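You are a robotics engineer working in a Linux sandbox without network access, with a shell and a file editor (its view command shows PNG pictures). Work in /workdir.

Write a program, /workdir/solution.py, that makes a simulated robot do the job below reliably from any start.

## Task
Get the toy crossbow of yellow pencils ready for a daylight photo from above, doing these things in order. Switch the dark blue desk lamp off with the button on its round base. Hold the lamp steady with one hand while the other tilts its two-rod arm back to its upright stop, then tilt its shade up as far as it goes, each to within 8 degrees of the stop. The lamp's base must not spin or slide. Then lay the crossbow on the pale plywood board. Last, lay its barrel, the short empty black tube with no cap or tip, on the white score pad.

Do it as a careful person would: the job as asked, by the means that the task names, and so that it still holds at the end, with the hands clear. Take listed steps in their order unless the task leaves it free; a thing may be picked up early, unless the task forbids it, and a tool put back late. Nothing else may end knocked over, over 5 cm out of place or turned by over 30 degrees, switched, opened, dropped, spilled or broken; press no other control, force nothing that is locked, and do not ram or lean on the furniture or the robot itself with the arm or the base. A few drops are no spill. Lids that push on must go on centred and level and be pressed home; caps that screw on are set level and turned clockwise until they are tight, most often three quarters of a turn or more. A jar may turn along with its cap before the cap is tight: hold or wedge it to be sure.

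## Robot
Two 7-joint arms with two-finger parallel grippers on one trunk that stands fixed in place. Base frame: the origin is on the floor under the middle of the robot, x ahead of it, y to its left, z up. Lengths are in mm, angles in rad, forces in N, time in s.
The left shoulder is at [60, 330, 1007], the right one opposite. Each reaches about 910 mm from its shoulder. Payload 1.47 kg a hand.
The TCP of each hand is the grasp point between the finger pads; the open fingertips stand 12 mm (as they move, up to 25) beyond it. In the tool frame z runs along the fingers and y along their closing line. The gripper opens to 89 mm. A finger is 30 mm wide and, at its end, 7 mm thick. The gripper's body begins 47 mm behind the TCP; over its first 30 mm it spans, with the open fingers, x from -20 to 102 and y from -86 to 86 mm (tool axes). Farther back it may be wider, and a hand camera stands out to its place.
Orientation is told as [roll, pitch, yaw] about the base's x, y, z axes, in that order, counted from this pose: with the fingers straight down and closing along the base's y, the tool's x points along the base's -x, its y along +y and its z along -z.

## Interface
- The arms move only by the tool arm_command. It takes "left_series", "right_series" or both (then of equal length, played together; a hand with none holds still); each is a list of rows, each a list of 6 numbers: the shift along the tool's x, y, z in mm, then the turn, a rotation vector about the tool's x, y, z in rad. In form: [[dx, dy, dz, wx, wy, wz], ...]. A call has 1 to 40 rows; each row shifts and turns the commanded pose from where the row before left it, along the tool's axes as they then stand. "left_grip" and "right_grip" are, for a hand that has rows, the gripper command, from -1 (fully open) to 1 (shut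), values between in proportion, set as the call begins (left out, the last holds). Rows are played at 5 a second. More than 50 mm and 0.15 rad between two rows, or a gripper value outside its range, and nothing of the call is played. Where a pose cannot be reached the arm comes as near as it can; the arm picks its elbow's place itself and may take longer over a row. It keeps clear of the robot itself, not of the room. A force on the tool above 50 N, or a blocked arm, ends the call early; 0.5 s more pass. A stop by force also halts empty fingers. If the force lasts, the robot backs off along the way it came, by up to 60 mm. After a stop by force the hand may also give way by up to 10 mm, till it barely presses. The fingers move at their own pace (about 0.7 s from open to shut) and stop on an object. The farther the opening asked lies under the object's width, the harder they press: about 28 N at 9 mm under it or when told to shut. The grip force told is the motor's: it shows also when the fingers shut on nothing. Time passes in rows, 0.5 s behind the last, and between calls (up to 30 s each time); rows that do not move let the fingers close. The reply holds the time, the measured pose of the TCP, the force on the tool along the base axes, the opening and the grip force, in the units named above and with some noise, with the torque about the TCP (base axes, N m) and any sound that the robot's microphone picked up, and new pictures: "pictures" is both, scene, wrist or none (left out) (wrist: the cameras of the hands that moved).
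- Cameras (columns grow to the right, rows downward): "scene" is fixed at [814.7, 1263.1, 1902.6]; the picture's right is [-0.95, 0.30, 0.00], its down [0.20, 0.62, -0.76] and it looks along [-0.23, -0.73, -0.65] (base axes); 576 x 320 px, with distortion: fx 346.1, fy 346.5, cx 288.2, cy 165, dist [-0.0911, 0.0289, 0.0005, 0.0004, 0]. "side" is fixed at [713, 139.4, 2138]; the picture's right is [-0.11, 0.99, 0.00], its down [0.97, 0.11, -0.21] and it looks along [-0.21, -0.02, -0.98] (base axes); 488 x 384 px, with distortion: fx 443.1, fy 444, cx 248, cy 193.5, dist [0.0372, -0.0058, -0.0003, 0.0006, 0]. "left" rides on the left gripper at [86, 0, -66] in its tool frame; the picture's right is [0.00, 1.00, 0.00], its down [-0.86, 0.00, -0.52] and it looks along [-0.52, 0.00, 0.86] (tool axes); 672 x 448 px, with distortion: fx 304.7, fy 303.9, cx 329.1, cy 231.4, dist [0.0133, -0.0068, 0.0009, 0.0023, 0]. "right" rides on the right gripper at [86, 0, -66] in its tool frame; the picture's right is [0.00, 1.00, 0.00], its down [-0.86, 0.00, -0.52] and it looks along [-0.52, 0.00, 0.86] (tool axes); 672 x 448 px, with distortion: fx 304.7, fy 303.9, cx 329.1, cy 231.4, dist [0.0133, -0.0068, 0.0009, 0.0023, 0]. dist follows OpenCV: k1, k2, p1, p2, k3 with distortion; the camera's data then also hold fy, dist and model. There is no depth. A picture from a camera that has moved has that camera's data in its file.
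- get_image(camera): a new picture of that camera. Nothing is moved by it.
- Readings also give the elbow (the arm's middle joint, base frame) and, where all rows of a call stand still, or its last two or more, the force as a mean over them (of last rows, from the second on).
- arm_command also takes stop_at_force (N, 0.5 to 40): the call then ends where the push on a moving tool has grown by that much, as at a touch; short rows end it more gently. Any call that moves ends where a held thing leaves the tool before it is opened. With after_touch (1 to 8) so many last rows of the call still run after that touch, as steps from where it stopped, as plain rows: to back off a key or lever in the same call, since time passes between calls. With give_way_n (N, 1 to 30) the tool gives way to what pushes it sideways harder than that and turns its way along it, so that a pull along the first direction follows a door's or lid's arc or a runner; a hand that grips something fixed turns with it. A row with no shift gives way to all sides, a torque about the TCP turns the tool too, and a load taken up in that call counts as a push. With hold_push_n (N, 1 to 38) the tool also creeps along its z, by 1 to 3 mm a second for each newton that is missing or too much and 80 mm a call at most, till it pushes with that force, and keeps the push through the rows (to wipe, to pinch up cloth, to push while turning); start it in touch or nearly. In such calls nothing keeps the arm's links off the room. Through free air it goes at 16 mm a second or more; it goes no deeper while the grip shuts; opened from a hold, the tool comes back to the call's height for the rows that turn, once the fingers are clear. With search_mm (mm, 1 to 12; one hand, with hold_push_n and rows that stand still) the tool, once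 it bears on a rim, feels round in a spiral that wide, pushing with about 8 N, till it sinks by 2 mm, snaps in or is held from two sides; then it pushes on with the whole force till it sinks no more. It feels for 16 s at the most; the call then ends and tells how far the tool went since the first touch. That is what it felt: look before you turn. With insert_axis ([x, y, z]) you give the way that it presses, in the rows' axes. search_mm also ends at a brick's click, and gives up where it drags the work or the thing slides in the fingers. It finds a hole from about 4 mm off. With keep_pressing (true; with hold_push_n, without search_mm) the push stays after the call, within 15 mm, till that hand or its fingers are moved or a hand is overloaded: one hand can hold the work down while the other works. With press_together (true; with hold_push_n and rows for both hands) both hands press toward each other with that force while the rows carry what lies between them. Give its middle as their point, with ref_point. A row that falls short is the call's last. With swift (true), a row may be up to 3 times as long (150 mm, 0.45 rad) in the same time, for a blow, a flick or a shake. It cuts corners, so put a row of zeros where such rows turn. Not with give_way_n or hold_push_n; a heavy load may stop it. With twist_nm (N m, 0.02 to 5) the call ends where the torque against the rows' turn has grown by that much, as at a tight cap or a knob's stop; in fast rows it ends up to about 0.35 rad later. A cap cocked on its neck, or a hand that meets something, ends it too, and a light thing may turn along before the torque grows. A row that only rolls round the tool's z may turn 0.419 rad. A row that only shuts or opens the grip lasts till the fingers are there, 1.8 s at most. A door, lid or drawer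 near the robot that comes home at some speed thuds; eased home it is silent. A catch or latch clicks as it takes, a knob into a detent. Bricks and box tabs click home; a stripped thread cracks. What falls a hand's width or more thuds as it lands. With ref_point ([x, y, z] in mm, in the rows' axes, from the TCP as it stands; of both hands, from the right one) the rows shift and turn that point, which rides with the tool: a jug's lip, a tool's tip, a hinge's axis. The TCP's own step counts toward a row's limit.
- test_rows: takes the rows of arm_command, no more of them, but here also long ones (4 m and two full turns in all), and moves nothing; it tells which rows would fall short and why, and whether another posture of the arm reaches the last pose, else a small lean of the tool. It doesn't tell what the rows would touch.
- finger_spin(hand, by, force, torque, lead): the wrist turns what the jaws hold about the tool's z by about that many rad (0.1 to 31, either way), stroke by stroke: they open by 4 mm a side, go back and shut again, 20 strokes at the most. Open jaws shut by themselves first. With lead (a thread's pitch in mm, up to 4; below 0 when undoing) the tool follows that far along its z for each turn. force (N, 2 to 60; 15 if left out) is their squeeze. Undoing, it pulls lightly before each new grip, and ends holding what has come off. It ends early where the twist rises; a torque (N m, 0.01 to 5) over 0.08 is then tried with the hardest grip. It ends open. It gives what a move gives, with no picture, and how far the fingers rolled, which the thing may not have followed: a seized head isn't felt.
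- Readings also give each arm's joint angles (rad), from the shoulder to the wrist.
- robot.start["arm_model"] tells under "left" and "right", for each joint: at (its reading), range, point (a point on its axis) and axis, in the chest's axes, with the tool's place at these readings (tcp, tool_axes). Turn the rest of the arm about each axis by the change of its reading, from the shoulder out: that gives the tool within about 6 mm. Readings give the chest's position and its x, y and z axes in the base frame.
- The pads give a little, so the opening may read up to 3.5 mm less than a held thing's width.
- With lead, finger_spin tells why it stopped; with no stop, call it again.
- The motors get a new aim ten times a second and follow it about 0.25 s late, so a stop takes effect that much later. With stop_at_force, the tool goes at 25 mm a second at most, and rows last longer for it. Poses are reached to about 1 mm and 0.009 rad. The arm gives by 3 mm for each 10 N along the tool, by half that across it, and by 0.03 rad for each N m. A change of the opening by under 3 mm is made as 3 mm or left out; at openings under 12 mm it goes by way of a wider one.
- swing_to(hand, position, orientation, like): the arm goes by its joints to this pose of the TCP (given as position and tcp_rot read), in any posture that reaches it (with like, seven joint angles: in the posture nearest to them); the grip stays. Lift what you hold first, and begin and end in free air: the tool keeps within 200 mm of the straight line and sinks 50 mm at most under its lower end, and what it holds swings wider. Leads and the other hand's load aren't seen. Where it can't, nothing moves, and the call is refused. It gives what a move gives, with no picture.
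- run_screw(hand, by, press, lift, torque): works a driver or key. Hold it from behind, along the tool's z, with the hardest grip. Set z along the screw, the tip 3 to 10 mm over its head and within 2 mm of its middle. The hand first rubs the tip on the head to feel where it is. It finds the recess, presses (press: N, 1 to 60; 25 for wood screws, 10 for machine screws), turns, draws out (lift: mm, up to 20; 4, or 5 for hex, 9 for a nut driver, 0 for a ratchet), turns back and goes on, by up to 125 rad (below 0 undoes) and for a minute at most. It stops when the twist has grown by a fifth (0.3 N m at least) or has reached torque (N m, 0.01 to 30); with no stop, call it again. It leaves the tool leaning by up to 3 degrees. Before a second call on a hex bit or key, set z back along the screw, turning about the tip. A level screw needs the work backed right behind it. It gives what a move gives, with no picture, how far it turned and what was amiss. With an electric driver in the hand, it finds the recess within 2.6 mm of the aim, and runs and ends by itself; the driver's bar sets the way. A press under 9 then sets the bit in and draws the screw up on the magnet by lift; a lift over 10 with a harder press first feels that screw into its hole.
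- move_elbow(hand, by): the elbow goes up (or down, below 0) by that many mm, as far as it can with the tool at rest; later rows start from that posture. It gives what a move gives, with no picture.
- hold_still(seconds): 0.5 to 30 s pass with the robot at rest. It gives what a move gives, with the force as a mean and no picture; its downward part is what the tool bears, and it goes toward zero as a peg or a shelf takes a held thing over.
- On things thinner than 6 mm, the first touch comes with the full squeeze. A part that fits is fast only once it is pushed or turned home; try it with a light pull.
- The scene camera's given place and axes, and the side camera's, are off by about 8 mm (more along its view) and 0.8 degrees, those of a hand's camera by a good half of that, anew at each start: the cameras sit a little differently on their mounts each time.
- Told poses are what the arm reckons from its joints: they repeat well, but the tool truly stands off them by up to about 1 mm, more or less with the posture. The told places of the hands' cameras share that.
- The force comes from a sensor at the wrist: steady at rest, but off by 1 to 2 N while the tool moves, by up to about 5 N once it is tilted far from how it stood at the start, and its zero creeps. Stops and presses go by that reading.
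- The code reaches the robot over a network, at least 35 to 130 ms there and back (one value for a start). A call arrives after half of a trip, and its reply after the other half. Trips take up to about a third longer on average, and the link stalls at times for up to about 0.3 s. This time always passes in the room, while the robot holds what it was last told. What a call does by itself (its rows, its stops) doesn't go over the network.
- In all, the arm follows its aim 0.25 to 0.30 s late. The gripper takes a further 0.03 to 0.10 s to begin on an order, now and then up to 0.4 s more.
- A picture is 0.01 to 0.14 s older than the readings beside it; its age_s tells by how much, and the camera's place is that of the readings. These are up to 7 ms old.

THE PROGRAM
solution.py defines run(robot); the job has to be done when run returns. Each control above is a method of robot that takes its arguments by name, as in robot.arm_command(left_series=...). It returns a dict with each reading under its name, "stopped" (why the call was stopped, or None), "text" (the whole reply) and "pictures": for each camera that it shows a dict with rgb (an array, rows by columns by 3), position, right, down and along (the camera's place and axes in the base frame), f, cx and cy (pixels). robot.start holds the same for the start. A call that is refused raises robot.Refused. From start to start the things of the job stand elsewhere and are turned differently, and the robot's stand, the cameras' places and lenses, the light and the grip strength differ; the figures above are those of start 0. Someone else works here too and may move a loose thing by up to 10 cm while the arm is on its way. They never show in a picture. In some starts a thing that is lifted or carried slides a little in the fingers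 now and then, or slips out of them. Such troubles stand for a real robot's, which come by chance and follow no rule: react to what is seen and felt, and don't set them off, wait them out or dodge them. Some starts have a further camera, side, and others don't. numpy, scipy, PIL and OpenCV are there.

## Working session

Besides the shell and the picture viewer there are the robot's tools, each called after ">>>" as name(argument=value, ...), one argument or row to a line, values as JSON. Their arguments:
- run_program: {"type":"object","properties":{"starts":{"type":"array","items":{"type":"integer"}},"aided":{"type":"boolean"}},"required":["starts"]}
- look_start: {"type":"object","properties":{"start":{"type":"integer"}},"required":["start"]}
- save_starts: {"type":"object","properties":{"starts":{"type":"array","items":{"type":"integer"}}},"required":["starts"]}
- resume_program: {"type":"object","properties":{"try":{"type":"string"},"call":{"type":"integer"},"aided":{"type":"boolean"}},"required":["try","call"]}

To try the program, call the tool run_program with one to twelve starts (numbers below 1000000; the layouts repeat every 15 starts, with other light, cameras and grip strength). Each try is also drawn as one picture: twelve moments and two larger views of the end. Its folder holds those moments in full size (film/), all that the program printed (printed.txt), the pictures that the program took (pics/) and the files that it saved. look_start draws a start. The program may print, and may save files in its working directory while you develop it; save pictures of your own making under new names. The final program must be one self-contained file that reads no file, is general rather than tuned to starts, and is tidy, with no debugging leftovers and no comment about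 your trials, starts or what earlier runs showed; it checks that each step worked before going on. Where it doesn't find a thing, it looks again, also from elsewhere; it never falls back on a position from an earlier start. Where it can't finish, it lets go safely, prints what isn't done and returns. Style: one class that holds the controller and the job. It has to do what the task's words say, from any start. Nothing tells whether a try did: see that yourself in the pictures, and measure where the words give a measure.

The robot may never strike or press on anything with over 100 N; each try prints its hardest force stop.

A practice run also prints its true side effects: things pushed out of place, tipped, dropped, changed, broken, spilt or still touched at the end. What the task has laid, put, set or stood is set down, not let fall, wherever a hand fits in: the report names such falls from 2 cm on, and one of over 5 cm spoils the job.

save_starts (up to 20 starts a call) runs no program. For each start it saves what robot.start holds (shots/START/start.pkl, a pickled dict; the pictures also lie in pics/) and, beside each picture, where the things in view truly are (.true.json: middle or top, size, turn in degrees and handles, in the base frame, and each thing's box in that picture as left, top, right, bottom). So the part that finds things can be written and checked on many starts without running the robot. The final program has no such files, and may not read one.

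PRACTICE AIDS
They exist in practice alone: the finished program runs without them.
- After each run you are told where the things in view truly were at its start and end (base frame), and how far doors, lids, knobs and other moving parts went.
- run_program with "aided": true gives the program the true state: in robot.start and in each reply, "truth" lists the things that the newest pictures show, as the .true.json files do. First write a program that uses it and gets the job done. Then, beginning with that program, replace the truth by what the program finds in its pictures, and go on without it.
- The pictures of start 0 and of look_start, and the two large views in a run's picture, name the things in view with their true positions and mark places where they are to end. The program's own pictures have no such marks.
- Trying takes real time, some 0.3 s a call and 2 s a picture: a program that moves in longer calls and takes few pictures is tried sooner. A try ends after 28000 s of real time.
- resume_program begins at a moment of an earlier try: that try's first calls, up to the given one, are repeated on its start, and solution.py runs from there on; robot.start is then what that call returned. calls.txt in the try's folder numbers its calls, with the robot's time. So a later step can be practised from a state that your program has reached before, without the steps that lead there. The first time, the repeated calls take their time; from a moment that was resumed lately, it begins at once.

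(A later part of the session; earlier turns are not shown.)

```bash
cd /workdir && cat src/40_lamp.py src/45_lampdo.py
```

```text
    # ------------------------------------------------------------------ lamp: plans

    @staticmethod
    def reshaped(lamp, **changes):
        return SimpleNamespace(**{**vars(lamp), **changes})

    def leading_edge(self, tool, toward, opening=0.0):
        """Middle of the fingertips' edge that leads in a direction, from the TCP."""
        lead = np.round(toward @ tool, 2)
        return tool @ (15 * np.sign(lead[0]), (opening / 2 + 7) * np.sign(lead[1]), self.tip_length(opening))

    def plan_press(self, hand, spot):
        """Plans to come straight down on a spot of the base with shut fingers, leaning no more than needed."""
        origin, axes = self.lamp_frames(self.lamp)[0]
        ways, costs = [], []
        for lean, swerve, roll in product((0, 12, 24, 36, 48), (-40, -20, 0, 20, 40), (0, 90, -90, 180)):
            outward = origin + axes @ spot - self.shoulder(hand)
            toward = self.heading(np.arctan2(outward[1], outward[0]) + swerve * DEG)
            tool = self.axes(np.sin(lean * DEG) * toward - np.cos(lean * DEG) * UP, toward) @ self.turn(UP * roll * DEG)
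            place = origin + axes @ spot - self.leading_edge(tool, -UP)
            ways.append([(place + UP * 40 - tool[:, 2] * 45, tool), (place + UP * 10, tool), (place, tool)])
            costs.append(lean / 60 + abs(swerve) / 200)
        return self.choose(hand, ways, 0.0, costs=costs, seeds=6)

    def rod_pose(self, side, aslant, slope, height, flip, lean):
        """Tool pose that has one rod between the fingers, from its outer side."""
        origin, axes = self.lamp_frames(self.reshaped(self.lamp, lean=lean))[1]
        inward = -np.array([np.cos(aslant * DEG), side * np.sin(aslant * DEG), 0])
        tool = axes @ self.axes(np.cos(slope * DEG) * inward + np.sin(slope * DEG) * UP, flip * UP)
        return origin + axes @ (0, side * ROD_OFFSET, height) - 10 * tool[:, 2], tool

    def plan_arm(self, hand):
        """Plans to take one rod and carry it round the lower hinge."""
        leans = np.linspace(self.lamp.lean, ARM_STOP - 4 * DEG, 4)[[0, 0, 1, 2, 3, 3]]
        grips = list(product((-1, 1), (40, 55, 70, 85), (-30, -15, 0, 15, 30), (150, 185), (-1, 1)))
        ways = [[(place - away * tool[:, 2], tool) for away, (place, tool)
                 in zip((70, 0, 0, 0, 0, 70), map(partial(self.rod_pose, *grip), leans))] for grip in grips]
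        costs = [abs(slope) / 80 + abs(aslant - 70) / 120 - height / 120 for _, aslant, slope, height, _ in grips]
        lamps = [self.reshaped(self.lamp, lean=lean) for lean in leans]
        plan = self.choose(hand, ways, 40.0, lamps=lamps, costs=costs, seeds=8)
        if plan:
            plan.pose_at = partial(self.rod_pose, *grips[plan.index])
        return plan

    def shade_pose(self, first, last, swerve, roll, bend, away=0.0):
        """Tool pose with the shut fingertips on the outer part of the shade's flat face."""
        origin, axes = self.lamp_frames(self.reshaped(self.lamp, bend=bend))[2]
        attack = np.interp(bend, (SHADE_STOP, SHADE_STOP + 50 * DEG), (last, first)) * DEG
        along = self.turn([swerve * DEG, 0, 0]) @ (-np.sin(attack), 0, -np.cos(attack))
        tool = axes @ self.axes(along, np.array([1.0, 0, 0])) @ self.turn(UP * roll * DEG)
        return origin + axes @ (SHADE_FACE + away, 0, SHADE_REACH + 34) - self.leading_edge(tool, -axes[:, 0]), tool

    def plan_shade(self, hand):
        """Plans to push the shade round the upper hinge."""
        bends = np.linspace(self.lamp.bend, SHADE_STOP - 6 * DEG, 4)[[0, 0, 1, 2, 3, 3]]
        pushes = list(product((35, 50, 65), (45, 60, 75), (-30, -15, 0, 15, 30), (0, 90, -90)))
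        ways = [list(map(partial(self.shade_pose, *push), bends, (45, 0, 0, 0, 0, 60))) for push in pushes]
        costs = [abs(swerve) / 100 + abs(roll) / 400 + abs(first - last) / 200 for first, last, swerve, roll in pushes]
        lamps = [self.reshaped(self.lamp, bend=bend) for bend in bends]
        plan = self.choose(hand, ways, 0.0, lamps=lamps, costs=costs, gap=6.0, seeds=8)
        if plan:
            plan.pose_at = partial(self.shade_pose, *pushes[plan.index])
        return plan

    # ------------------------------------------------------------------ lamp: switching off

    def lamp_in_place(self, view):
        """Whether a close view shows the base where it was measured: blue within its edge, and not beyond."""
        middle = np.array([self.lamp.x, self.lamp.y])
        grid = self.grid(middle - 170, middle + 170, 2, BASE_RIM)
        free = view.free & ~self.shadow(view, self.lamp_bodies()[1:])
        blue, seen = self.sample(view, self.blueness(view), grid, free)
        radius = np.linalg.norm(grid[..., :2] - middle, axis=2) - BASE_RADIUS
        inside, outside = blue[seen & (radius > -16) & (radius < -4)], blue[seen & (radius > 9) & (radius < 25)]
        return len(inside) > 50 and np.mean(inside > 0.1) > 0.7 and np.sum(outside > 0.5) <= 0.15 * len(outside)

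    def lamp_bodies(self):
        """Points round the lamp's base, shade, post, hinges, rods and neck, each a little too large."""
        base, _, head = self.lamp_frames(self.lamp)
        shade = head[0] + head[1] @ (0, 0, SHADE_REACH) + CIRCLE[:, ::-1] @ head[1].T * (SHADE_RADIUS + 5)
        corners = np.array(list(product((-1, 1), repeat=3)))
        rods = [np.vstack([end + corners * (radius + 3) for end in ends])
                for *ends, radius in self.lamp_rods(self.lamp)]
        return [base[0] + np.vstack([CIRCLE * (BASE_RADIUS + 5), CIRCLE * BASE_RADIUS + UP * BASE_TOP]),
                np.vstack([shade + SHADE_FACE * head[1][:, 0], shade - 18 * head[1][:, 0]]), *rods]

    def reach_base(self, hand, spot):
        """Brings the fingertips just over a spot of the base, having seen it there. Returns the plan, or None."""
        for _ in range(3):
            plan = self.plan_press(hand, spot)
            self.set_opening(hand, 0.0)
            if not self.go_to(plan):
                return None
            if self.lamp_in_place(self.look(hand)) and not self.glide(hand, plan.way[1:2], step=10):
                return plan
            self.glide(hand, plan.way[:1])
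            self.measure_lamp([])
        return None

    def press_button(self, hand):
        """Presses ever harder until the button clicks or sinks no further."""
        plan = self.reach_base(hand, BUTTON)
        if plan is None:
            return False
        rest = self.force(hand)
        for force in (3, 4, 7, 10, 14):
            met = self.touch(hand, -UP * 20, force)
            if "click" in self.state["text"] or not met or np.linalg.norm(self.force(hand) - rest) > 35:
                break
        self.glide(hand, plan.way[1::-1], step=10)
        return True

    def glow(self, view):
        """How much lighter and warmer the desk is under the shade than round about."""
        head = self.lamp_frames(self.lamp)[2]
        face = head[0] + head[1] @ (SHADE_FACE, 0, SHADE_REACH)
        spot = face + head[1][:, 0] * (face[2] - self.desk) / max(-head[1][2, 0], 0.3)
        grid = self.grid(spot - 300, spot + 300, 5, 0)
        tones, seen = self.sample(view, view.tones, grid, view.free & ~self.shadow(view, self.lamp_bodies()))
        radius = np.linalg.norm(grid - spot, axis=2)
        return np.where(seen, tones @ (1, -1, 1), np.nan), radius < 60, (radius > 180) & (radius < 300)

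    def dimming(self, before, after):
        """How much of the glow has gone between two views from the same place."""
        (first, pool, around), (second, _, _) = self.glow(before), self.glow(after)
        change = first - second
        return np.nanmedian(np.r_[change[pool], 0]) - np.nanmedian(np.r_[change[around], 0])

    def switch_off(self):
        plans = [self.plan_press(hand, BUTTON) for hand in HANDS]
        for hand in [plan.hand for plan in sorted(filter(None, plans), key=lambda plan: plan.cost)]:
            views = self.look_down(hand, self.beside_lamp(hand), 420)
            posture = self.joints(hand)
            while 0 < len(views) < 4 and self.press_button(hand) and self.swing(hand, posture):
                self.set_opening(hand, FULL_OPENING)
                views.append(self.look(hand))
                if self.dimming(*views[-2:]) > 0.15:
                    self.park(hand)
                    return
            self.park(hand)
        raise Unfinished("the lamp was not seen to go off")

    # ------------------------------------------------------------------ lamp: tilting

    def hold_lamp(self, hand, push):
        """Presses down the front of the base, which would lift as the lamp is pushed back.

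        The arm gives under the load and would drag the base along, so the aim follows any sideways force.
        """
        plan = self.reach_base(hand, HOLD_SPOT)
        if plan is None:
            return False
        rest = self.force(hand)
        if not self.touch(hand, -UP * 18):
            self.glide(hand, plan.way[:1])
            return False
        self.hold = SimpleNamespace(hand=hand, eased=np.zeros(3))
        for share in (0.4, 0.7, 1.0, 1.0):
            ease = (self.force(hand) - rest) * (0.45, 0.45, 0)
            self.hold.eased += ease
            if self.shift(hand, ease, step=2, rest=8, hold_push_n=push * share, keep_pressing=True,
                          insert_axis=(-UP @ self.aim[hand][1]).tolist()):
                return False
        self.hold.place = self.pose(hand)[0]
        return self.force(hand)[2] - rest[2] > 0.7 * push

    def release_lamp(self):
        if self.hold:
            hand, eased, self.hold = self.hold.hand, self.hold.eased, None
            self.shift(hand, UP * HOLD_FORCE - eased, step=8)
            self.shift(hand, UP * 50, step=20, rest=1)
            self.aim[hand] = self.pose(hand)

    def base_gives(self):
        """Whether the holding hand feels the base rise or slide."""
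        moved = self.pose(self.hold.hand)[0] - self.hold.place
        return moved[2] > 0.9 or np.linalg.norm(moved[:2]) > 1.8

    def tilt(self, plan, hinge, stop, fine):
        """Moves a hinge of the lamp along a plan, and feels for the stop in fine steps over the last degrees."""
        hand, part = plan.hand, ("lean", "bend").index(hinge) + 1
        start = max(getattr(self.lamp, hinge) - 1.5 * DEG, stop + 3 * DEG)
        coarse = np.linspace(start, stop + 3 * DEG, int((start - stop) / (6 * DEG)) + 1)
        pushes = []
        for angle in np.r_[coarse, np.arange(stop + 3 * DEG - fine, stop - 4 * fine, -fine)]:
            if self.glide(hand, [plan.pose_at(angle)], step=5, rest=2, stop_at_force=20):
                break
            setattr(self.lamp, hinge, max(angle, stop))
            pushes.append(self.force(hand) @ self.lamp_frames(self.lamp)[part][1][:, 0])
            if self.base_gives() or (len(pushes) > len(coarse) + 1 and pushes[-1] > np.median(pushes[-5:-1]) + 2.0):
                break
        self.glide(hand, [plan.pose_at(getattr(self.lamp, hinge) + fine / 2)], step=5)

    def tilt_arm(self, hand):
        plan = self.plan_arm(hand)
        self.set_opening(hand, 40.0)
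        if not self.go_to(plan):
            return False
        gripped = not self.glide(hand, plan.way[1:2], step=8, stop_at_force=6)
        if gripped:
            self.set_opening(hand, 0.0)
            gripped = 5 < self.opening(hand) < 14
        if gripped:
            self.tilt(plan, "lean", ARM_STOP, 0.7 * DEG)
        self.set_opening(hand, 40.0)
        self.shift(hand, -70 * self.aim[hand][1][:, 2], step=15)
        return gripped and self.lamp.lean < ARM_STOP + 4 * DEG

    def tilt_shade(self, hand):
        plan = self.plan_shade(hand)
        self.set_opening(hand, 0.0)
        if not self.go_to(plan):
            return
        self.glide(hand, [plan.pose_at(self.lamp.bend, 8.0)], step=10, stop_at_force=6)
        if self.touch(hand, -20 * self.lamp_frames(self.lamp)[2][1][:, 0]):
            self.tilt(plan, "bend", SHADE_STOP, 1.5 * DEG)
        self.shift(hand, 60 * self.lamp_frames(self.lamp)[2][1][:, 0], step=15)

    def tilt_lamp(self):
        """One hand holds the base while the other tilts the arm and then the shade; pictures tell the outcome."""
        first = self.reshaped(self.lamp)
        for attempt in range(4):
            tilter, holder = self.by_nearness(self.lamp.y)[::-1 if attempt == 2 else 1]
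            held = self.hold_lamp(holder, HOLD_FORCE - 2 * attempt)
            if held and (self.lamp.lean < ARM_STOP + 4 * DEG or self.tilt_arm(tilter)):
                self.tilt_shade(tilter)
            self.park(tilter)
            self.release_lamp()
            views = []
            for hand in (holder, tilter):
                views += self.look_at_lamp(hand)
                self.park(hand)
            self.measure_lamp(views)
            if self.lamp.lean < ARM_STOP + 4 * DEG and self.lamp.bend < SHADE_STOP + 5 * DEG:
                break
        else:
            raise Unfinished("the lamp's arm and shade are not both at their stops")
        slid = np.hypot(self.lamp.x - first.x, self.lamp.y - first.y)
        if slid > 10 or np.cos(self.lamp.yaw - first.yaw) < np.cos(5 * DEG):
            print(f"The lamp's base does not stand as it did: it is {slid:.0f} mm from its first place, or turned.")
```

```bash
cd /workdir && cat src/20_sight.py src/25_calib.py src/30_lampsight.py src/35_survey.py
```

```text
    # ------------------------------------------------------------------ pictures

    def read_view(self, camera, picture):
        """A picture with its camera's data, the pixels that the robot leaves free, and its tones."""
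        axes = np.column_stack([picture[key] for key in ("right", "down", "along")])
        lens = [[picture["f"], 0, picture["cx"]], [0, picture.get("fy", picture["f"]), picture["cy"]], [0, 0, 1]]
        view = SimpleNamespace(
            camera=camera, rgb=np.array(picture["rgb"], np.uint8), position=np.array(picture["position"], float),
            axes=Rotation.from_matrix(axes).as_matrix(), lens=np.array(lens, float),
            dist=np.array(picture.get("dist", np.zeros(5)), float), trust=1.0 if camera in HANDS else 0.5)
        view.free = ~self.robot_shadow(view)
        view.tones = self.tones(view)
        return view

    def look(self, camera):
        if camera not in HANDS:
            return self.read_view(camera, self.robot.get_image(camera=camera)["pictures"][camera])
        self.glide(camera, [], rest=1, pictures="wrist")
        return self.read_view(camera, self.state["pictures"][camera])

    def view_pose(self, target, azimuth, elevation, distance, upper):
        """Tool pose that shows the target above the fingers, with the direction upper toward the picture's top."""
        toward = -np.cos(elevation) * self.heading(azimuth) - np.sin(elevation) * UP
        tool = self.axes(toward, upper) @ self.turn([0, 23 * DEG, 0])
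        return target - distance * toward - tool @ CAMERA_PLACE, tool

    def look_from(self, hand, poses, costs):
        """A list with the view from the best of these poses, empty if the hand gets to none."""
        plan = self.choose(hand, [[pose] for pose in poses], FULL_OPENING, costs=costs, gap=35.0, seeds=4)
        if plan is None or not self.swing(hand, plan.posture):
            return []
        if self.opening(hand) < FULL_OPENING - 5:
            self.set_opening(hand, FULL_OPENING)
        return [self.look(hand)]

    def look_down(self, hand, spot, distance, uppers=range(0, 360, 45)):
        """Looks at a spot of the desk from as steeply above as can be."""
        target, poses, costs = np.array([*spot[:2], self.desk]), [], []
        back = self.shoulder(hand) - target
        for (elevation, swerve), upper in product([(90, 0), *product((75, 60, 45), (-60, 0, 60))], uppers):
            poses.append(self.view_pose(target, np.arctan2(back[1], back[0]) + swerve * DEG, elevation * DEG, distance,
                                        self.heading(upper * DEG)))
            costs.append((90 - elevation) / 25)
        return self.look_from(hand, poses, costs)

    def eye(self, view):
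        """Place and axes of a view's camera, corrected for how it sits on its mount."""
        mount = self.mount.get(view.camera, np.zeros(6))
        return view.position + view.axes @ mount[:3], view.axes @ self.turn(mount[3:])

    def project(self, view, points):
        """Pixels of points; those behind the camera or far to its side land outside the picture."""
        origin, axes = self.eye(view)
        x, y, depth = np.moveaxis((points - origin) @ axes, -1, 0)
        depth = np.maximum(depth, np.hypot(x, y) / 1.9 + 1e-6)
        x, y = x / depth, y / depth
        k1, k2, p1, p2, k3 = view.dist
        r2 = x * x + y * y
        gain = 1 + r2 * (k1 + r2 * (k2 + r2 * k3))
        bent = np.stack([x * gain + 2 * p1 * x * y + p2 * (r2 + 2 * x * x),
                         y * gain + 2 * p2 * x * y + p1 * (r2 + 2 * y * y)], -1)
        return bent * np.diag(view.lens)[:2] + view.lens[:2, 2]

    @staticmethod
    def rays(view, pixels):
        flat = cv2.undistortPoints(np.array(pixels, float).reshape(-1, 1, 2), view.lens, view.dist).reshape(-1, 2)
        return np.column_stack([flat, np.ones(len(flat))])

    def land(self, view, rays, height):
        """Where a view's rays meet the level plane that lies so high above the desk."""
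        origin, axes = self.eye(view)
        ways = rays @ axes.T
        return origin + ways * ((self.desk + height - origin[2]) / np.minimum(ways[:, 2], -0.02))[:, None]

    @staticmethod
    def on_desk(points):
        return np.all((points[:, :2] > WORK_AREA[0] + 60) & (points[:, :2] < WORK_AREA[1]), 1)

    def shadow(self, view, bodies):
        """Pixels covered by convex bodies, each given by points on it."""
        covered = np.zeros(view.rgb.shape[:2], np.uint8)
        origin, axes = self.eye(view)
        for points in bodies:
            points = points[(points - origin) @ axes[:, 2] > 5]
            if len(points) > 2:
                cv2.fillConvexPoly(covered, cv2.convexHull(np.round(self.project(view, points)).astype(np.int32)), 1)
        return covered > 0

    def robot_shadow(self, view):
        corners = self.unit([corner for corner in product((-1, 0, 1), repeat=3) if any(corner)])
        bodies = [ball[:3] + corners * ball[3] for ball in MAST_BALLS]
        for hand in HANDS:
            centres, radii = self.balls(hand, self.joints(hand)[None], self.opening(hand))
            shown = 10 if hand == view.camera else len(radii)
            bodies += [centre + corners * (radius + 8) for centre, radius in zip(centres[0], radii[:shown])]
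        if view.camera in HANDS:
            place, tool = self.pose(view.camera)
            half, tip = self.opening(view.camera) / 2, self.tip_length(self.opening(view.camera))
            for side, piece in product((-1, 1), FINGER_PIECES):
                bodies.append(place + np.array([(x * wide, side * (half + y), tip + z)
                                                for wide, y, z in piece for x in (-1, 1)]) @ tool.T)
        return self.shadow(view, bodies)

    def tones(self, view):
        """Lightness, blueness and redness of each pixel against the desk, as logarithms of ratios."""
        level = np.log(cv2.GaussianBlur(view.rgb.astype(np.float32), (0, 0), 0.6) + 12)
        red, green, blue = np.moveaxis(level, -1, 0)
        tones = np.dstack([(red + 2 * green + blue) / 4, blue - (red + green) / 2, red - green])
        rows, columns = (index * 8 for index in np.nonzero(view.free[::8, ::8]))
        on_desk = self.on_desk(self.land(view, self.rays(view, np.column_stack([columns, rows])), 0))
        samples = tones[rows, columns][on_desk if on_desk.sum() > 100 else slice(None)]
        plain = samples[np.abs(samples[:, 1]) < 0.25]
        return tones - np.median(plain if len(plain) > 50 else samples, 0)

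    def sample(self, view, image, points, free=None):
        """An image's values at the places of points (rows by columns by 3), and which of them are seen."""
        pixels = self.project(view, points).astype(np.float32)
        seen = cv2.remap((view.free if free is None else free).astype(np.uint8), pixels, None, cv2.INTER_NEAREST) > 0
        return cv2.remap(image, pixels, None, cv2.INTER_LINEAR, borderMode=cv2.BORDER_REPLICATE), seen

    def grid(self, low, high, cell, height):
        """Points of a level map; x grows with its rows and y with its columns."""
        x, y = np.meshgrid(np.arange(low[0], high[0], cell), np.arange(low[1], high[1], cell), indexing="ij")
        return np.dstack([x, y, np.full(x.shape, self.desk + height)])

    # ------------------------------------------------------------------ calibration

    def calibrate(self, views):
        """Finds how the hand cameras sit on their mounts, and the desk's height, from the desk's grain."""
        sift, features = cv2.SIFT_create(2500, contrastThreshold=0.008), []
        for view in views:
            grey = cv2.cvtColor(view.rgb, cv2.COLOR_RGB2GRAY)
            points, marks = sift.detectAndCompute(grey, view.free.astype(np.uint8))
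            if len(points) > 10:
                rays = self.rays(view, [point.pt for point in points])
                features.append((view, rays, marks, self.land(view, rays, 0)[:, :2]))
        pairs = []
        for (one, one_rays, one_marks, one_spots), (two, two_rays, two_marks, two_spots) in combinations(features, 2):
            near = (cdist(one_spots, two_spots) < 35) & self.on_desk(one_spots)[:, None]
            matches = cv2.BFMatcher().knnMatch(one_marks, two_marks, 2, mask=near.astype(np.uint8))
            good = np.array([(match[0].queryIdx, match[0].trainIdx) for match in matches
                             if len(match) == 2 and match[0].distance < min(0.7 * match[1].distance, 250)])
            if len(good):
                reach = sum(np.linalg.norm(self.land(view, rays, 0) - view.position, axis=1)
                            for view, rays in ((one, one_rays[good[:, 0]]), (two, two_rays[good[:, 1]])))
                pairs.append((one, one_rays[good[:, 0]], two, two_rays[good[:, 1]], 900 / reach[:, None]))
        spread = np.array([5, 5, 5, 0.01, 0.01, 0.01] * 2 + [10])

        def adopt(values):
            scaled = values * spread
            self.mount, self.desk = dict(zip(HANDS, scaled[:12].reshape(2, 6))), DESK_HEIGHT + scaled[12]

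        def misses(values):
            adopt(values)
            apart = [(self.land(one, one_rays, 0) - self.land(two, two_rays, 0))[:, :2] * weight
                     for one, one_rays, two, two_rays, weight in pairs]
            return np.concatenate([values, *map(np.ravel, apart)])

        values = np.zeros(13)
        for slack in (5, 2, 0.7):
            values = least_squares(misses, values, loss="cauchy", f_scale=slack).x
        adopt(values)

    # ------------------------------------------------------------------ lamp: finding

    @staticmethod
    def blueness(view):
        return np.clip((view.tones[..., 1] - 0.14) / 0.2, 0, 1) * (view.tones[..., 0] < 0.35).astype(np.float32)

    def find_lamp(self, views, slacks=(16, 8)):
        """The lamp's place and shape, or None: first its base as a blue disc, then its arm and shade."""
        grid = self.grid(*WORK_AREA, 8, BASE_RIM)
        blue, seen = np.array([self.sample(view, self.blueness(view), grid) for view in views]).swapaxes(0, 1)
        blue = (blue * seen).sum(0) / np.maximum(seen.sum(0), 1)
        radius = np.hypot(*np.mgrid[-24:25, -24:25]) * 8
        disc, ring = radius < BASE_RADIUS - 10, (radius > BASE_RADIUS + 10) & (radius < BASE_RADIUS + 50)
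        score = cv2.filter2D(blue, -1, disc / disc.sum() - ring / ring.sum(), borderType=cv2.BORDER_CONSTANT)
        if score.max() < 0.5:
            return None
        x, y, _ = grid[np.unravel_index(score.argmax(), score.shape)]
        return self.fit_lamp(self.likely_shapes(x, y, np.arange(-180, 180, 3) * DEG, views), views, slacks)

    def likely_shapes(self, x, y, yaws, views):
        """Of all turns and tilts of a lamp at this place, those whose shade and neck lie best on blue."""
        shapes = np.array(list(product(yaws, np.arange(-12, 56, 4) * DEG, np.arange(4, 90, 7) * DEG)))
        yaw, lean, bend = shapes.T[..., None]
        along = np.r_[45, SHADE_REACH + np.array([-32, 0, 32, 0, 0, 0, 0, 70])]
        side = np.array([0, 0, 0, 0, -32, 32, -70, 70, 0])
        ahead = ARM_PIVOT[0] + ARM_LENGTH * np.sin(lean) + along * np.sin(lean + bend)
        height = ARM_PIVOT[2] + ARM_LENGTH * np.cos(lean) + along * np.cos(lean + bend)
        points = np.dstack([x + ahead * np.cos(yaw) - side * np.sin(yaw),
                            y + ahead * np.sin(yaw) + side * np.cos(yaw), self.desk + height])
        foot = (x, y, self.desk + BASE_RIM) + CIRCLE * (BASE_RADIUS + 10)
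        score = 0
        for view in views:
            blur = 7 * view.lens[0, 0] / np.linalg.norm(view.position - (x, y, self.desk + 350))
            blue = cv2.GaussianBlur(self.blueness(view), (0, 0), blur)
            blue, seen = self.sample(view, blue, points, view.free & ~self.shadow(view, [foot]))
            score = score + view.trust * np.where(seen, blue, 0.3) @ np.r_[[1] * 6, [-0.7] * 3]
        return [SimpleNamespace(x=x, y=y, yaw=yaw, lean=lean, bend=bend)
                for yaw, lean, bend in shapes[np.argsort(-score)[:60]]]

    def lamp_outline(self, lamp, eye):
        """Points on the outlines of the lamp's parts as seen from a place, their normals and the parts' depth."""
        base, _, head = self.lamp_frames(lamp)
        parts = []
        post, _, *rods, _, neck = self.lamp_rods(lamp)
        for (a, b, radius), side in product((post, *rods, neck), (-1, 1)):
            middles = np.linspace(a, b, int(np.linalg.norm(b - a) / 12))[1:-1]
            normals = side * self.unit(np.cross(b - a, middles - eye))
            parts.append((middles + normals * radius, normals, np.full(len(middles), radius)))
        face = head[0] + head[1] @ (SHADE_FACE, 0, SHADE_REACH)
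        for middle, axes, rings, count, blue_side in ((base[0], np.eye(3), BASE_RINGS, 90, 1),
                                                      (base[0] + base[1] @ BUTTON, np.eye(3), BUTTON_RINGS, 40, -1),
                                                      (face, head[1][:, ::-1] * (1, 1, -1), SHADE_RINGS, 48, 1)):
            angles = np.linspace(0, 2 * np.pi, count, endpoint=False)
            outward = np.column_stack([np.cos(angles), np.sin(angles)]) @ axes[:, :2].T
            points = middle + rings[:, :1, None] * outward + rings[:, 1:, None] * axes[:, 2]
            normals = self.unit(np.cross(np.cross(axes[:, 2], outward), points[0] - eye))
            normals *= np.sign(np.sum(normals * outward, 1, keepdims=True))
            outmost = np.sum(points * normals, 2).argmax(0)
            parts.append((points[outmost, np.arange(count)], blue_side * normals, np.full(count, 15.0)))
        return [np.concatenate(column) for column in zip(*parts)]

    def fit_lamp(self, guesses, views, slacks):
        """Moves the best guesses' outlines onto the edges between blue and the rest; match is the share that fits."""
        names, scales = ("x", "y", "yaw", "lean", "bend"), np.array([1, 1, 1 / 200, 1 / 250, 1 / 115])
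        blues = [self.blueness(view) for view in views]

        def shaped(values):
            return SimpleNamespace(**dict(zip(names, values * scales)))

        def contrasts(values, slack):
            found = []
            for view, blue in zip(views, blues):
                points, normals, depths = self.lamp_outline(shaped(values), self.eye(view)[0])
                steps = np.outer([0.25, 0.7, 1.3], np.full(len(points), slack))
                steps = np.vstack([-np.minimum(steps, depths), steps])
                shades, seen = self.sample(view, blue, points + steps[..., None] * normals)
                found.append(view.trust * (shades[:3] - shades[3:]).mean(0)[seen.all(0)])
            return np.concatenate(found)

        def misfit(values, slack):
            return -contrasts(values, slack).sum()

        trials = [np.array([getattr(guess, name) for name in names]) / scales for guess in guesses]
        for slack, kept in zip(slacks, (4, 2, 1)):
            trials = [minimize(misfit, trial, slack, "Nelder-Mead",
                               options=dict(initial_simplex=trial + slack * np.eye(6, 5), xatol=slack / 15, fatol=1)).x
                      for trial in sorted(trials, key=lambda trial: misfit(trial, slack))[:kept]]
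        best = min(trials, key=lambda trial: misfit(trial, slacks[-1]))
        return self.reshaped(shaped(best), match=np.mean(np.r_[contrasts(best, max(slacks[-1], 4)), 0] > 0.3))

    def look_at_lamp(self, hand):
        """Looks at the whole lamp, as squarely as can be to the plane that it tilts in."""
        height = max(np.vstack(self.lamp_bodies())[:, 2].max() - self.desk, 470)
        target = np.array([self.lamp.x, self.lamp.y, self.desk + 0.57 * height]) + 20 * self.heading(self.lamp.yaw)
        poses, costs = [], []
        for around, elevation, distance, flip in product(range(0, 100, 15), (15, 30, 45), (1.03, 1.25), (1, -1)):
            azimuth = np.pi + around * DEG * (-1 if hand == "left" else 1)
            poses.append(self.view_pose(target, azimuth, elevation * DEG, distance * height, flip * UP))
            costs.append(1.5 * abs(np.cos(azimuth - self.lamp.yaw)) + abs(elevation - 30) / 60 + distance)
        return self.look_from(hand, poses, costs)

    def beside_lamp(self, hand):
        return np.array([self.lamp.x - 230, self.lamp.y + (200 if hand == "left" else -200)])

    def by_nearness(self, y):
        return sorted(HANDS, key=lambda hand: abs(self.shoulder(hand)[1] - y))

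    def survey(self):
        """Finds the lamp roughly from where the hands are, then looks round with both and measures it."""
        views = [self.read_view(camera, picture) for camera, picture in self.state["pictures"].items()]
        for swing in (0, 0.4, -0.8):
            for hand in HANDS if swing else ():
                place, tool = self.aim[hand]
                self.glide(hand, [(place + UP * max(self.desk + 630 - place[2], 0), self.turn([swing, 0, 0]) @ tool)])
                views.append(self.look(hand))
            self.lamp = self.lamp or self.find_lamp(views)
            if self.lamp:
                break
        else:
            raise Unfinished("the lamp was not found")
        self.lamp_doubt = 45.0
        views = [view for view in views if view.camera in HANDS]
        for hand in self.by_nearness(self.lamp.y):
            views += self.look_at_lamp(hand)
            self.overviews += self.look_down(hand, self.beside_lamp(hand), 420, (135, 180, 225, -45, 0, 45))
            views += self.look_down(hand, self.beside_lamp(hand), 250, (90, 270))
            self.park(hand)
        self.calibrate(views + self.overviews)
        self.measure_lamp(views + self.overviews)

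    def measure_lamp(self, views):
        """Takes the lamp's place and shape from these views; where they don't show it well, looks again."""
        for _ in range(3):
            lamp = views and self.find_lamp(views, (16, 6, 2.5))
            if lamp and lamp.match > 0.5:
                self.lamp, self.lamp_doubt = lamp, 0.0
                return
            self.lamp, self.lamp_doubt, views = lamp or self.lamp, 45.0, []
            for hand in HANDS:
                views += self.look_at_lamp(hand) + self.look_down(hand, self.beside_lamp(hand), 450)
                self.park(hand)
        raise Unfinished("the lamp could not be measured")
```

```bash
cd /workdir && cat src/50_things.py src/55_locate.py src/60_lay.py src/70_job.py src/90_run.py; cat build.sh; ls dev; cat dev/harness.py | head -80
```

```text
    # ------------------------------------------------------------------ loose things: finding

    @staticmethod
    def ramp(values, low, high):
        return np.clip((values - low) / (high - low), 0, 1)

    @staticmethod
    def against_ground(tone):
        """A map of a tone, less its median round each spot."""
        ground = cv2.medianBlur(np.clip(tone * 50 + 128, 0, 255).astype(np.uint8), 41)
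        return tone - (ground - np.float32(128)) / 50

    def in_reach(self, points):
        spans = [np.linalg.norm(points[..., :2] - self.shoulder(hand)[:2], axis=-1) for hand in HANDS]
        return (np.min(spans, 0) < DESK_REACH) & (points[..., 0] > WORK_AREA[0, 0])

    def likeness(self, thing, tones):
        """Maps of how much each spot looks like the thing, and how unlike the ground round it.

        The barrel is a colder black than the desk's grain and shorter than its seams; colour beside it is a pen's cap.
        """
        light, blue, red = np.moveaxis(tones, -1, 0)
        if thing is BARREL:
            black, red = self.against_ground(6 * blue - light), self.against_ground(red)
            coloured = np.maximum(self.ramp(np.abs(red), 0.1, 0.2), self.ramp(blue, 0.35, 0.5))
            cold = self.ramp(ndimage.gaussian_filter(blue, 1), 0.025, 0.075)
            own = self.ramp(black, 0.3, 0.7) * cold * (1 - coloured)
            seams = cv2.morphologyEx(own, cv2.MORPH_OPEN, np.ones((100, 1)), borderValue=0)
            seams = cv2.dilate(seams, np.ones((3, 3)))
            return np.maximum(own - 0.7 * seams, 0), np.maximum(own - seams, 2 * coloured)
        if thing is CROSSBOW:
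            yellow = self.ramp(-blue, 0.17, 0.37) * self.ramp(light, -0.2, 0.1)
            own = cv2.morphologyEx(yellow, cv2.MORPH_CLOSE, np.ones((7, 7)))
        elif thing is BOARD:
            own = self.ramp(light, 0.25, 0.55) * self.ramp(-blue, 0.0, 0.06)
        else:
            own = self.ramp(light, 0.4, 0.7) * self.ramp(blue, -0.06, 0.0)
        return own, own

    @staticmethod
    def stencil(thing):
        """Pairs of points just inside and just outside each edge of a thing's outline, as complex numbers."""
        corners = np.array([complex(*corner) for corner in thing.outline])[:, None, None]
        edges = np.diff(corners, axis=0)
        points, inward = corners[:-1] + edges * np.linspace(0.15, 0.85, 6)[:, None], 1j * edges / np.abs(edges)
        steps = np.array([2, 4 + thing.width / 30, 7 + thing.width / 10])
        inside, outside = points + inward * np.minimum(steps, thing.width / 3), points - inward * steps
        return np.array([inside, outside]).reshape(2, len(edges), -1)

    def find(self, thing, view, near, reach, level=0.0, covers=()):
        """The pose within reach of a spot at which a thing's outline best fits a view.

        level is the height of what it lies on, and covers are bodies that may hide it. The result tells how well
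        the visible edges fit (match, up to 1) and what share of the outline is visible (seen).
        """
        stencil, low = (self.stencil(thing) / MAP_CELL).astype(np.complex64), np.array(near[:2]) - reach - 130
        grid = self.grid(low, low + 2 * (reach + 130), MAP_CELL, level + thing.height).swapaxes(0, 1)
        free = view.free & ~self.shadow(view, [*self.lamp_bodies(), *covers])
        tones, seen = self.sample(view, view.tones, grid, free)
        maps = [np.where(seen, layer, np.float32(np.nan)) for layer in self.likeness(thing, tones * seen[..., None])]

        def contrasts(spots, yaws):
            points = (spots[:, None] + np.exp(1j * yaws)[:, None] * stencil.reshape(2, 1, -1)).astype(np.complex64)
            inside, outside = (cv2.remap(layer, side, None, cv2.INTER_LINEAR, borderValue=np.nan)
                               for layer, side in zip(maps, points[..., None].view(np.float32)))
            return (inside - outside).reshape(len(spots), *stencil.shape[1:])

        def scores(spots, yaws):
            edges = np.nan_to_num(contrasts(spots, yaws), nan=0.25).mean(2)
            return edges.mean(1) + 0.5 * edges.min(1) * (thing is BARREL)

        stride = max(2, thing.width // 25)
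        likely = cv2.blur(np.nan_to_num(maps[0]), (int(thing.width / MAP_CELL) | 1,) * 2)
        likely = (likely + 2 * self.in_reach(grid))[::stride, ::stride]
        rows, columns = np.nonzero(np.linalg.norm(grid[::stride, ::stride, :2] - near[:2], axis=2) < reach)
        spots = (stride * (columns + 1j * rows)).astype(np.complex64)[np.argsort(-likely[rows, columns])[:2000]]
        turns = np.arange(0, 360 if thing is CROSSBOW else 180, 5) * DEG
        table = np.array([scores(spots, np.array([yaw], np.float32)) for yaw in turns])
        best = np.argsort(-table.max(0))[:40]
        spots, yaws = spots[best], turns[table.argmax(0)[best]]
        steps = np.array(list(product((0, -1, 1), repeat=3)))
        for size in (2, 1, 0.5, 0.25):
            spots = spots[:, None] + size * (steps[:, 0] + 1j * steps[:, 1])
            yaws = yaws[:, None] + size * steps[:, 2] / np.abs(stencil).max()
            table = scores(spots.ravel(), yaws.ravel()).reshape(spots.shape)
            spots, yaws = (values[np.arange(len(table)), table.argmax(1)] for values in (spots, yaws))
        best = table.max(1).argmax()
        edges = np.ma.masked_invalid(contrasts(spots[[best]], yaws[[best]])[0])
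        fits = edges.mean(1)[edges.count(1) > edges.shape[1] / 3].filled(0)
        place = np.r_[low + MAP_CELL * np.array([spots[best].real, spots[best].imag]), self.desk + level]
        match = np.average([fits.mean(), fits.min()], weights=[1, thing is not CROSSBOW]) if len(fits) > 1 else 0.0
        return SimpleNamespace(thing=thing, place=place, yaw=yaws[best], match=match, seen=edges.count() / edges.size)

    def bodies(self, item):
        """Corners of the boxes round a thing where it was seen, each a little too large."""
        return [item.place + np.array(list(product((first - 4, last + 4), (-half - 4, half + 4), (0, top))))
                @ self.turn(UP * item.yaw).T for first, last, half, top in item.thing.boxes]

    def lies_over(self, point, plate):
        along, across, _ = np.abs((point - plate.place) @ self.turn(UP * plate.yaw))
        return along < plate.thing.boxes[0][1] and across < plate.thing.boxes[0][2]

    def level(self, spot):
        """Height of the known plate under a spot, if there is one."""
        return max([0] + [item.thing.height for item in self.known.values()
                          if item.thing in PLATES and self.lies_over(spot, item)])

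    def sight(self, thing, view, near, reach):
        """Finds a thing in a view, allowing for the known things that it lies on or under."""
        if thing in PLATES:
            covers = [body for item in self.known.values() if item.thing not in PLATES for body in self.bodies(item)]
            return self.find(thing, view, near, reach, covers=covers)
        item = self.find(thing, view, near, reach, self.level(near))
        if self.level(item.place) != self.level(near):
            item = self.find(thing, view, item.place, 20, self.level(item.place))
        return item

    def look_over(self, spot, distance, uppers=range(0, 360, 45)):
        """Looks down at a spot with the nearer hand, or else the other; the idle one keeps out of the way."""
        for hand in self.by_nearness(spot[1]):
            self.park(self.other(hand))
            views = self.look_down(hand, spot, distance, uppers)
            if views:
                return views
        return []

    def leads(self, thing):
        """Spots where a thing may lie, the likeliest first; as they run out, the hands look round for more."""
        def glimpses(views):
            items = [self.sight(thing, view, view.position, 550) for view in views]
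            items = [item for item in items if item.match > 0.4 and item.seen > 0.45]
            return [item.place for item in sorted(items, key=lambda item: -item.match * item.seen)]

        last = self.known.pop(thing.name, None)
        yield from [last.place] if last else glimpses(self.overviews)
        middle = last.place[1] if last else self.lamp.y
        for uppers in ((90, 270), (0, 180), (45, 225)):
            for y in sorted(range(-600, 601, 300), key=lambda y: abs(y - middle)):
                yield from glimpses(self.look_over((450, y), 430, uppers))

    def locate(self, thing):
        """Where a thing lies now, by a close look that shows its outline; the barrel must show both bare ends."""
        refuted = []
        for spot in self.leads(thing):
            if sum(np.linalg.norm(spot - other) < 40 for other in refuted) > 1:
                continue
            refuted.append(spot)
            for distance in (270, 320):
                items = [self.sight(thing, view, spot, 150) for view in self.look_over(spot, distance)]
                if not items or items[0].match < 0.4 or items[0].seen < 0.3:
                    break
                if items[0].match > thing.least_match and items[0].seen > thing.least_seen:
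                    self.known[thing.name] = items[0]
                    return items[0]
                spot = items[0].place
        raise Unfinished(f"the {thing.name} was not found")

    # ------------------------------------------------------------------ loose things: plans

    @staticmethod
    def least_turn(angle):
        """The smallest turn that has the same effect on something that may lie either way round."""
        return (angle + np.pi / 2) % np.pi - np.pi / 2

    def at_height(self, spot, height):
        return np.array([spot[0], spot[1], self.desk + height])

    def grip_pose(self, spot, yaw, lean, roll=0):
        """Tool pose with the fingertips astride a spot, level with it; a lean raises the camera's side."""
        tool = Rotation.from_euler("ZXY", [yaw, roll * DEG, lean * DEG]).as_matrix() @ FINGERS_DOWN
        middle = tool[:, 2] * self.tip_length(30)
        return spot - middle + UP * (middle - self.leading_edge(tool, -UP, 30))[2], tool

    def carry_ways(self, spot, yaw, lean, goal):
        """The two ways, with their turns, that carry a bar low over the desk and lay it along the goal."""
        short = self.least_turn(goal.yaw - yaw)
        for turn in (short, short - np.copysign(np.pi, short)):
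            stations = [(share, CARRY_HEIGHT) for share in (0.25, 0.5, 0.75, 1)] + [(1, 0), (1, 100)]
            yield [self.grip_pose(self.at_height(spot + share * (goal.place - spot), height), yaw + share * turn, lean)
                   for share, height in stations], turn

    def plan_move(self, item, goal):
        """The hand and grip that can best take a thing and lay it at the goal, or None."""
        ways, grips, costs = [], [], []
        for flip, lean, roll in product((0, np.pi), (0, 12, 24, 36, 48), (0, -8, 8, -16, 16)):
            place, tool = self.grip_pose(item.place, item.yaw + flip, lean, roll)
            for way, turn in self.carry_ways(item.place, item.yaw + flip, lean, goal):
                ways.append([(place - 95 * tool[:, 2], tool), (place, tool)] + way)
                grips.append(SimpleNamespace(flip=flip, lean=lean, roll=roll))
                costs.append(lean / 20 + abs(roll) / 4 + abs(turn) / 5)
        plans = [self.choose(hand, ways, item.thing.width + GRIP_PLAY, costs=costs, seeds=6) for hand in HANDS]
        plan = min(filter(None, plans), key=lambda plan: plan.cost, default=None)
        if plan:
            plan.grip = grips[plan.index]
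        return plan

    # ------------------------------------------------------------------ loose things: moving

    def lower(self, hand, drop, force):
        """Lowers the tool until it bears on something; where that comes well before drop, it tries a little harder."""
        expected = self.aim[hand][0][2] - drop
        for push in (force, force + 2, force + 4):
            self.touch(hand, UP * (expected - 16 - self.aim[hand][0][2]), push)
            if self.pose(hand)[0][2] < expected + 4 or not (self.held is None or self.holds()):
                break

    def holds(self):
        """Whether the thing is still between the fingers; notes where it is, or where it left them."""
        hand, thing = self.held.hand, self.held.thing
        place, tool = self.pose(hand)
        self.known[thing.name] = SimpleNamespace(
            thing=thing, place=place + self.tip_length(30) * tool[:, 2] - UP * thing.rise,
            yaw=np.arctan2(-tool[0, 1], tool[1, 1]) - self.held.grip.flip)
        return thing.width - 5 < self.opening(hand) < thing.width + 5

    def pick_up(self, plan, item):
        """Looks once more from just above, feels for what the thing lies on, grips and lifts it."""
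        hand, thing, grip = plan.hand, item.thing, plan.grip
        self.park(self.other(hand))
        self.set_opening(hand, thing.width + GRIP_PLAY)
        if not self.go_to(plan):
            return False
        close = self.sight(thing, self.look(hand), item.place, 20)
        turned = self.least_turn(close.yaw - item.yaw)
        if close.match < 0.45 or close.seen < 0.5 or abs(turned) > 15 * DEG:
            return False
        place, tool = self.grip_pose(close.place, item.yaw + turned + grip.flip, grip.lean, grip.roll)
        if not self.glide(hand, [(place + UP * 28, tool)], step=15, rest=1):
            self.lower(hand, 28, 2.5)
            self.shift(hand, UP * thing.rise, step=3)
            self.set_opening(hand, 0.0)
        self.held = SimpleNamespace(hand=hand, thing=thing, grip=grip)
        if not self.holds():
            return False
        self.shift(hand, UP * (self.desk + CARRY_HEIGHT - close.place[2]), step=8, rest=1)
        return self.holds()

    def carry(self, goal):
        """Brings the held thing over a goal, and tells whether it arrived."""
        hand, grip, item = self.held.hand, self.held.grip, self.known[self.held.thing.name]
        ways, turns = zip(*self.carry_ways(item.place, item.yaw + grip.flip, grip.lean, goal))
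        plan = self.choose(hand, ways, item.thing.width + GRIP_PLAY, costs=np.abs(turns), gap=5.0,
                           posture=self.joints(hand))
        arrived = plan is not None and not self.glide(hand, plan.way[:4], step=20, rest=1)
        return self.holds() and arrived

    def carry_to_plate(self, plate):
        """Brings the held thing over a plate, following the plate if it no longer lies where it was seen."""
        for _ in range(4):
            if not self.carry(plate):
                return False
            view = self.look(self.held.hand)
            there = self.sight(plate.thing, view, plate.place, 5)
            if there.match > 0.6 and there.seen > 0.25 and abs(self.least_turn(there.yaw - plate.yaw)) < 10 * DEG:
                return True
            plate = self.sight(plate.thing, view, plate.place, 130)
            if plate.match < 0.5 or plate.seen < 0.2:
                return False
            self.known[plate.thing.name] = plate
        return False

    def put_down(self):
        """Sets what is held on whatever lies beneath, opens the fingers and lifts them clear."""
        if self.held is None:
            return
        hand, thing = self.held.hand, self.held.thing
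        if self.holds():
            place = self.known[thing.name].place
            self.lower(hand, place[2] - self.desk - self.level(place), 4.0)
            self.holds()
        self.held = None
        self.set_opening(hand, thing.width + GRIP_PLAY)
        self.shift(hand, UP * 25, step=8)
        self.shift(hand, UP * 70)

    def move(self, item, plate):
        """One try at taking a thing to a plate. Where no hand reaches both, it goes half way, for the other hand."""
        plan = self.plan_move(item, plate)
        halfway = SimpleNamespace(place=(item.place + plate.place) / 2, yaw=item.yaw)
        relay = plan is None and self.lamp_distance(halfway.place, self.lamp) > 100 and self.plan_move(item, halfway)
        if not (plan or relay):
            raise Unfinished(f"no hand can take the {item.thing.name} to the {plate.thing.name}")
        if self.pick_up(plan or relay, item):
            arrived = self.carry(halfway) if relay else self.carry_to_plate(plate)
            if not arrived and self.holds():
                self.carry(item)
        self.put_down()

    def lay(self, thing, support):
        """Works until pictures show a thing lying on the middle of its support. Tells whether it had to be moved."""
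        for tries in range(9):
            item, plate = self.locate(thing), self.locate(support)
            feet = item.place + np.array(thing.feet) @ self.turn(UP * item.yaw)[:, :2].T
            centred = np.linalg.norm((item.place - plate.place)[:2]) < 22
            if centred and all(self.lies_over(foot, plate) for foot in feet):
                return tries > 0
            if tries < 8:
                self.move(item, plate)
        raise Unfinished(f"the {thing.name} does not lie on the {support.name}")

    # ------------------------------------------------------------------ the job

    def check_layout(self):
        """Looks at both things again, until a round finds them both in place."""
        for _ in range(4):
            if not (self.lay(CROSSBOW, BOARD) | self.lay(BARREL, PAD)):
                return
        raise Unfinished("the crossbow and the barrel do not both stay in place")

    def let_go(self):
        """Sets down what is held, leaves the lamp and takes both hands out of the picture."""
        for move in (self.put_down, self.release_lamp, *(partial(self.park, hand) for hand in HANDS)):
            try:
                move()
            except self.robot.Refused as refusal:
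                print(f"A hand could not get clear: {refusal}")

    def work(self):
        steps = [("find the lamp", self.survey),
                 ("switch the lamp off", self.switch_off),
                 ("tilt the lamp's arm and shade", self.tilt_lamp),
                 ("lay the crossbow on the board", partial(self.lay, CROSSBOW, BOARD)),
                 ("lay the barrel on the score pad", partial(self.lay, BARREL, PAD)),
                 ("check that both still lie in place", self.check_layout)]
        try:
            while steps:
                steps[0][1]()
                steps.pop(0)
            print("Done: the lamp is off and tilted back, and the crossbow and its barrel are laid out.")
        except (Unfinished, self.robot.Refused) as trouble:
            print(f"Stopped: {trouble}. Not done: {'; '.join(name for name, _ in steps)}.")
        finally:
            self.let_go()


def run(robot):
    CrossbowPhoto(robot).work()
#!/bin/bash
cd /workdir
if [ -z "$1" ]; then cat src/*.py > solution.py; else cat src/[0-8]*.py dev/harness.py dev/$1.py > solution.py; fi
python3 -m py_compile solution.py
cal0.py
common.py
data.py
ex1.py
ex2.py
ex3.py
ex4.py
ex5.py
ex6.py
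ex7.py
ex8.py
forces.py
geo0.py
geo1.py
harness.py
kin.py
lib.py
ls.py
mkbar.py
off.py
plan0.py
sph0.py
t1.py
t10.py
t11.py
t12.py
t13.py
t14.py
t15.py
t16.py
t17.py
t18.py
t2.py
t3.py
t4.py
t5.py
t6.py
t7.py
t8.py
t9.py
t_lamp0.py
t_shape.py

import pickle, time, re
np.set_printoptions(precision=2,suppress=True,linewidth=170)
re_plain=re.compile(r'^(clock|(left|right)_(position|tcp_rot|contact_force|wrist_torque|gripper_width|grip_force|joint angles|elbow)|chest \w+):|.*joints allow a turn|.*mean force|.*picture|.*still pressing|stops so far')
class Dev(CrossbowPhoto):
    verbose=True; count=0; T={}; phase='start'; keep=True
    def note(self,*a): print(f"[{self.state.get('clock',0):.0f}]",*a)
    def call(self,hand,control,/,**a):
        r=super().call(hand,control,**a); l=self.state; h=hand
        extra=[x.replace('the force on the tool changed by as much as was asked','FORCE').split('; the comm')[0] for x in l['text'].split('\n') if not re_plain.match(x)]
        if self.verbose or extra:
            print(f"    {control[:3]} {h[0]} t={l['clock']:.0f} p={l[h+'_position']} F={l[h+'_contact_force']} w={l[h+'_gripper_width']}", (f"hold={np.round(self.pose(self.hold.hand)[0]-self.hold.place,1)} {self.force(self.hold.hand)}" if self.hold and hasattr(self.hold,'place') else ''), {k:v for k,v in a.items() if k in('stop_at_force','hold_push_n')} or '', extra or '', ('dq=%.2f'%np.abs(np.array(a['like'])-self.joints(h)).max()) if 'like' in a else '')
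        return r
    def read_view(self,camera,picture):
        v=super().read_view(camera,picture); self.T={**self.T,**{t['name']:t for t in self.state.get('truth') or []}}
        v.number=self.count; self.count+=1
        if self.keep:
            pickle.dump(dict(camera=camera,picture=picture,state={k:x for k,x in self.state.items() if k not in('pictures','truth')},truth=self.T,phase=self.phase,mount=self.mount,desk=self.desk,lamp=self.lamp and vars(self.lamp)),open(f'v{v.number:03d}.pkl','wb'))
        return v
    def true_lamp(self,T):
        return SimpleNamespace(x=T['desk lamp']['centre'][0],y=T['desk lamp']['centre'][1],yaw=(T['desk lamp']['yaw']-90)*DEG,lean=(T['lamp arm']['now']+18.1)*DEG,bend=SHADE_STOP+(T['lamp head']['now']+50)*DEG)
    def lamp_text(self,l):
        if l is None: return 'None'
        s='%.1f %.1f yaw %.1f lean %.1f bend %.1f match %.2f'%(l.x,l.y,l.yaw/DEG%360,l.lean/DEG,l.bend/DEG,l.match)
        try: t=self.true_lamp(self.T); s+=' | err %.1f %.1f yaw %.1f lean %.1f bend %.1f'%(l.x-t.x,l.y-t.y,((l.yaw-t.yaw)/DEG+180)%360-180,(l.lean-t.lean)/DEG,(l.bend-t.bend)/DEG)
        except KeyError: pass
        return s
    def find_lamp(self,views,*a):
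        l=super().find_lamp(views,*a); self.note('find_lamp',[getattr(v,'number',None) for v in views],self.lamp_text(l)); return l
    def calibrate(self,views):
        r=super().calibrate(views); self.note('calib','desk %.1f'%self.desk,*[np.r_[m[:3],m[3:]/DEG] for m in self.mount.values()]); return r
    def choose(self,hand,*a,**k):
        t0=time.process_time(); p=super().choose(hand,*a,**k)
        if self.verbose or p is None: self.note('  choose',sys._getframe(1).f_code.co_name,hand,p and ('#%d cost %.2f'%(p.index,p.cost),p.posture),'%.1fs'%(time.process_time()-t0))
        return p
    def route(self,hand,goal):
        t0=time.process_time(); r=super().route(hand,goal)
        if r is None or len(r)>1: self.note('  route',hand,r and len(r),'%.1fs'%(time.process_time()-t0))
        return r
import sys
def traced(name):
    def f(self,*a,**k):
        r=getattr(CrossbowPhoto,name)(self,*a,**k); self.note(name,*[x for x in a if isinstance(x,str)],'->',r if isinstance(r,(bool,np.bool_,float,str)) else ''); return r
    setattr(Dev,name,f)
for n in('dimming','lamp_in_place','press_button','hold_lamp','tilt_arm','tilt_shade','release_lamp','switch_off','tilt_lamp'): traced(n)
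TRUE={'crossbow':'pencil crossbow','barrel':'pen barrel','board':'plywood board','score pad':'score pad'}
def true_pose(T,thing):
    t=T.get(TRUE[thing.name])
    if t is None: return None
    p=np.array(t['centre'][:2],float); yaw=t['yaw']*DEG
    if thing is CROSSBOW: yaw+=np.pi; p=p+18*np.array([np.cos(yaw),np.sin(yaw)])
    return p,yaw
def sight_text(T,s):
    r='%s (%.1f,%.1f,%.0f) yaw %.1f match %.2f seen %.2f'%(s.thing.name,*s.place,s.yaw/DEG,s.match,s.seen); t=true_pose(T,s.thing)
    if t:
        per=360 if s.thing is CROSSBOW else 180
        r+=' | err %.1f %.1f yaw %.1f'%(*(s.place[:2]-t[0]),((s.yaw-t[1])/DEG+per/2)%per-per/2)
    return r
def _sight(self,thing,view,near,reach):
    s=CrossbowPhoto.sight(self,thing,view,near,reach); self.note('sight',sys._getframe(1).f_code.co_name,'v%d'%view.number,sight_text(self.T,s)); 
    if self.keep: pickle.dump(dict(view=view.number,thing=thing.name,near=near,reach=reach,known={k:dict(vars(v),thing=k) for k,v in self.known.items()},by=sys._getframe(1).f_code.co_name),open('sights.pkl','ab'))
    return s
Dev.sight=_sight
def _plan_move(self,item,goal):
    p=CrossbowPhoto.plan_move(self,item,goal); self.note('plan_move',p and (p.hand,vars(p.grip),'cost %.2f'%p.cost)); return p
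Dev.plan_move=_plan_move
for n in('pick_up','carry','carry_to_plate','put_down','lay'): traced(n)
def _phased(name):
    g=getattr(Dev,name)
    def f(self,*a): self.phase=name; return g(self,*a)
    setattr(Dev,name,f)
for n in('switch_off','tilt_lamp','lay'): _phased(n)
```

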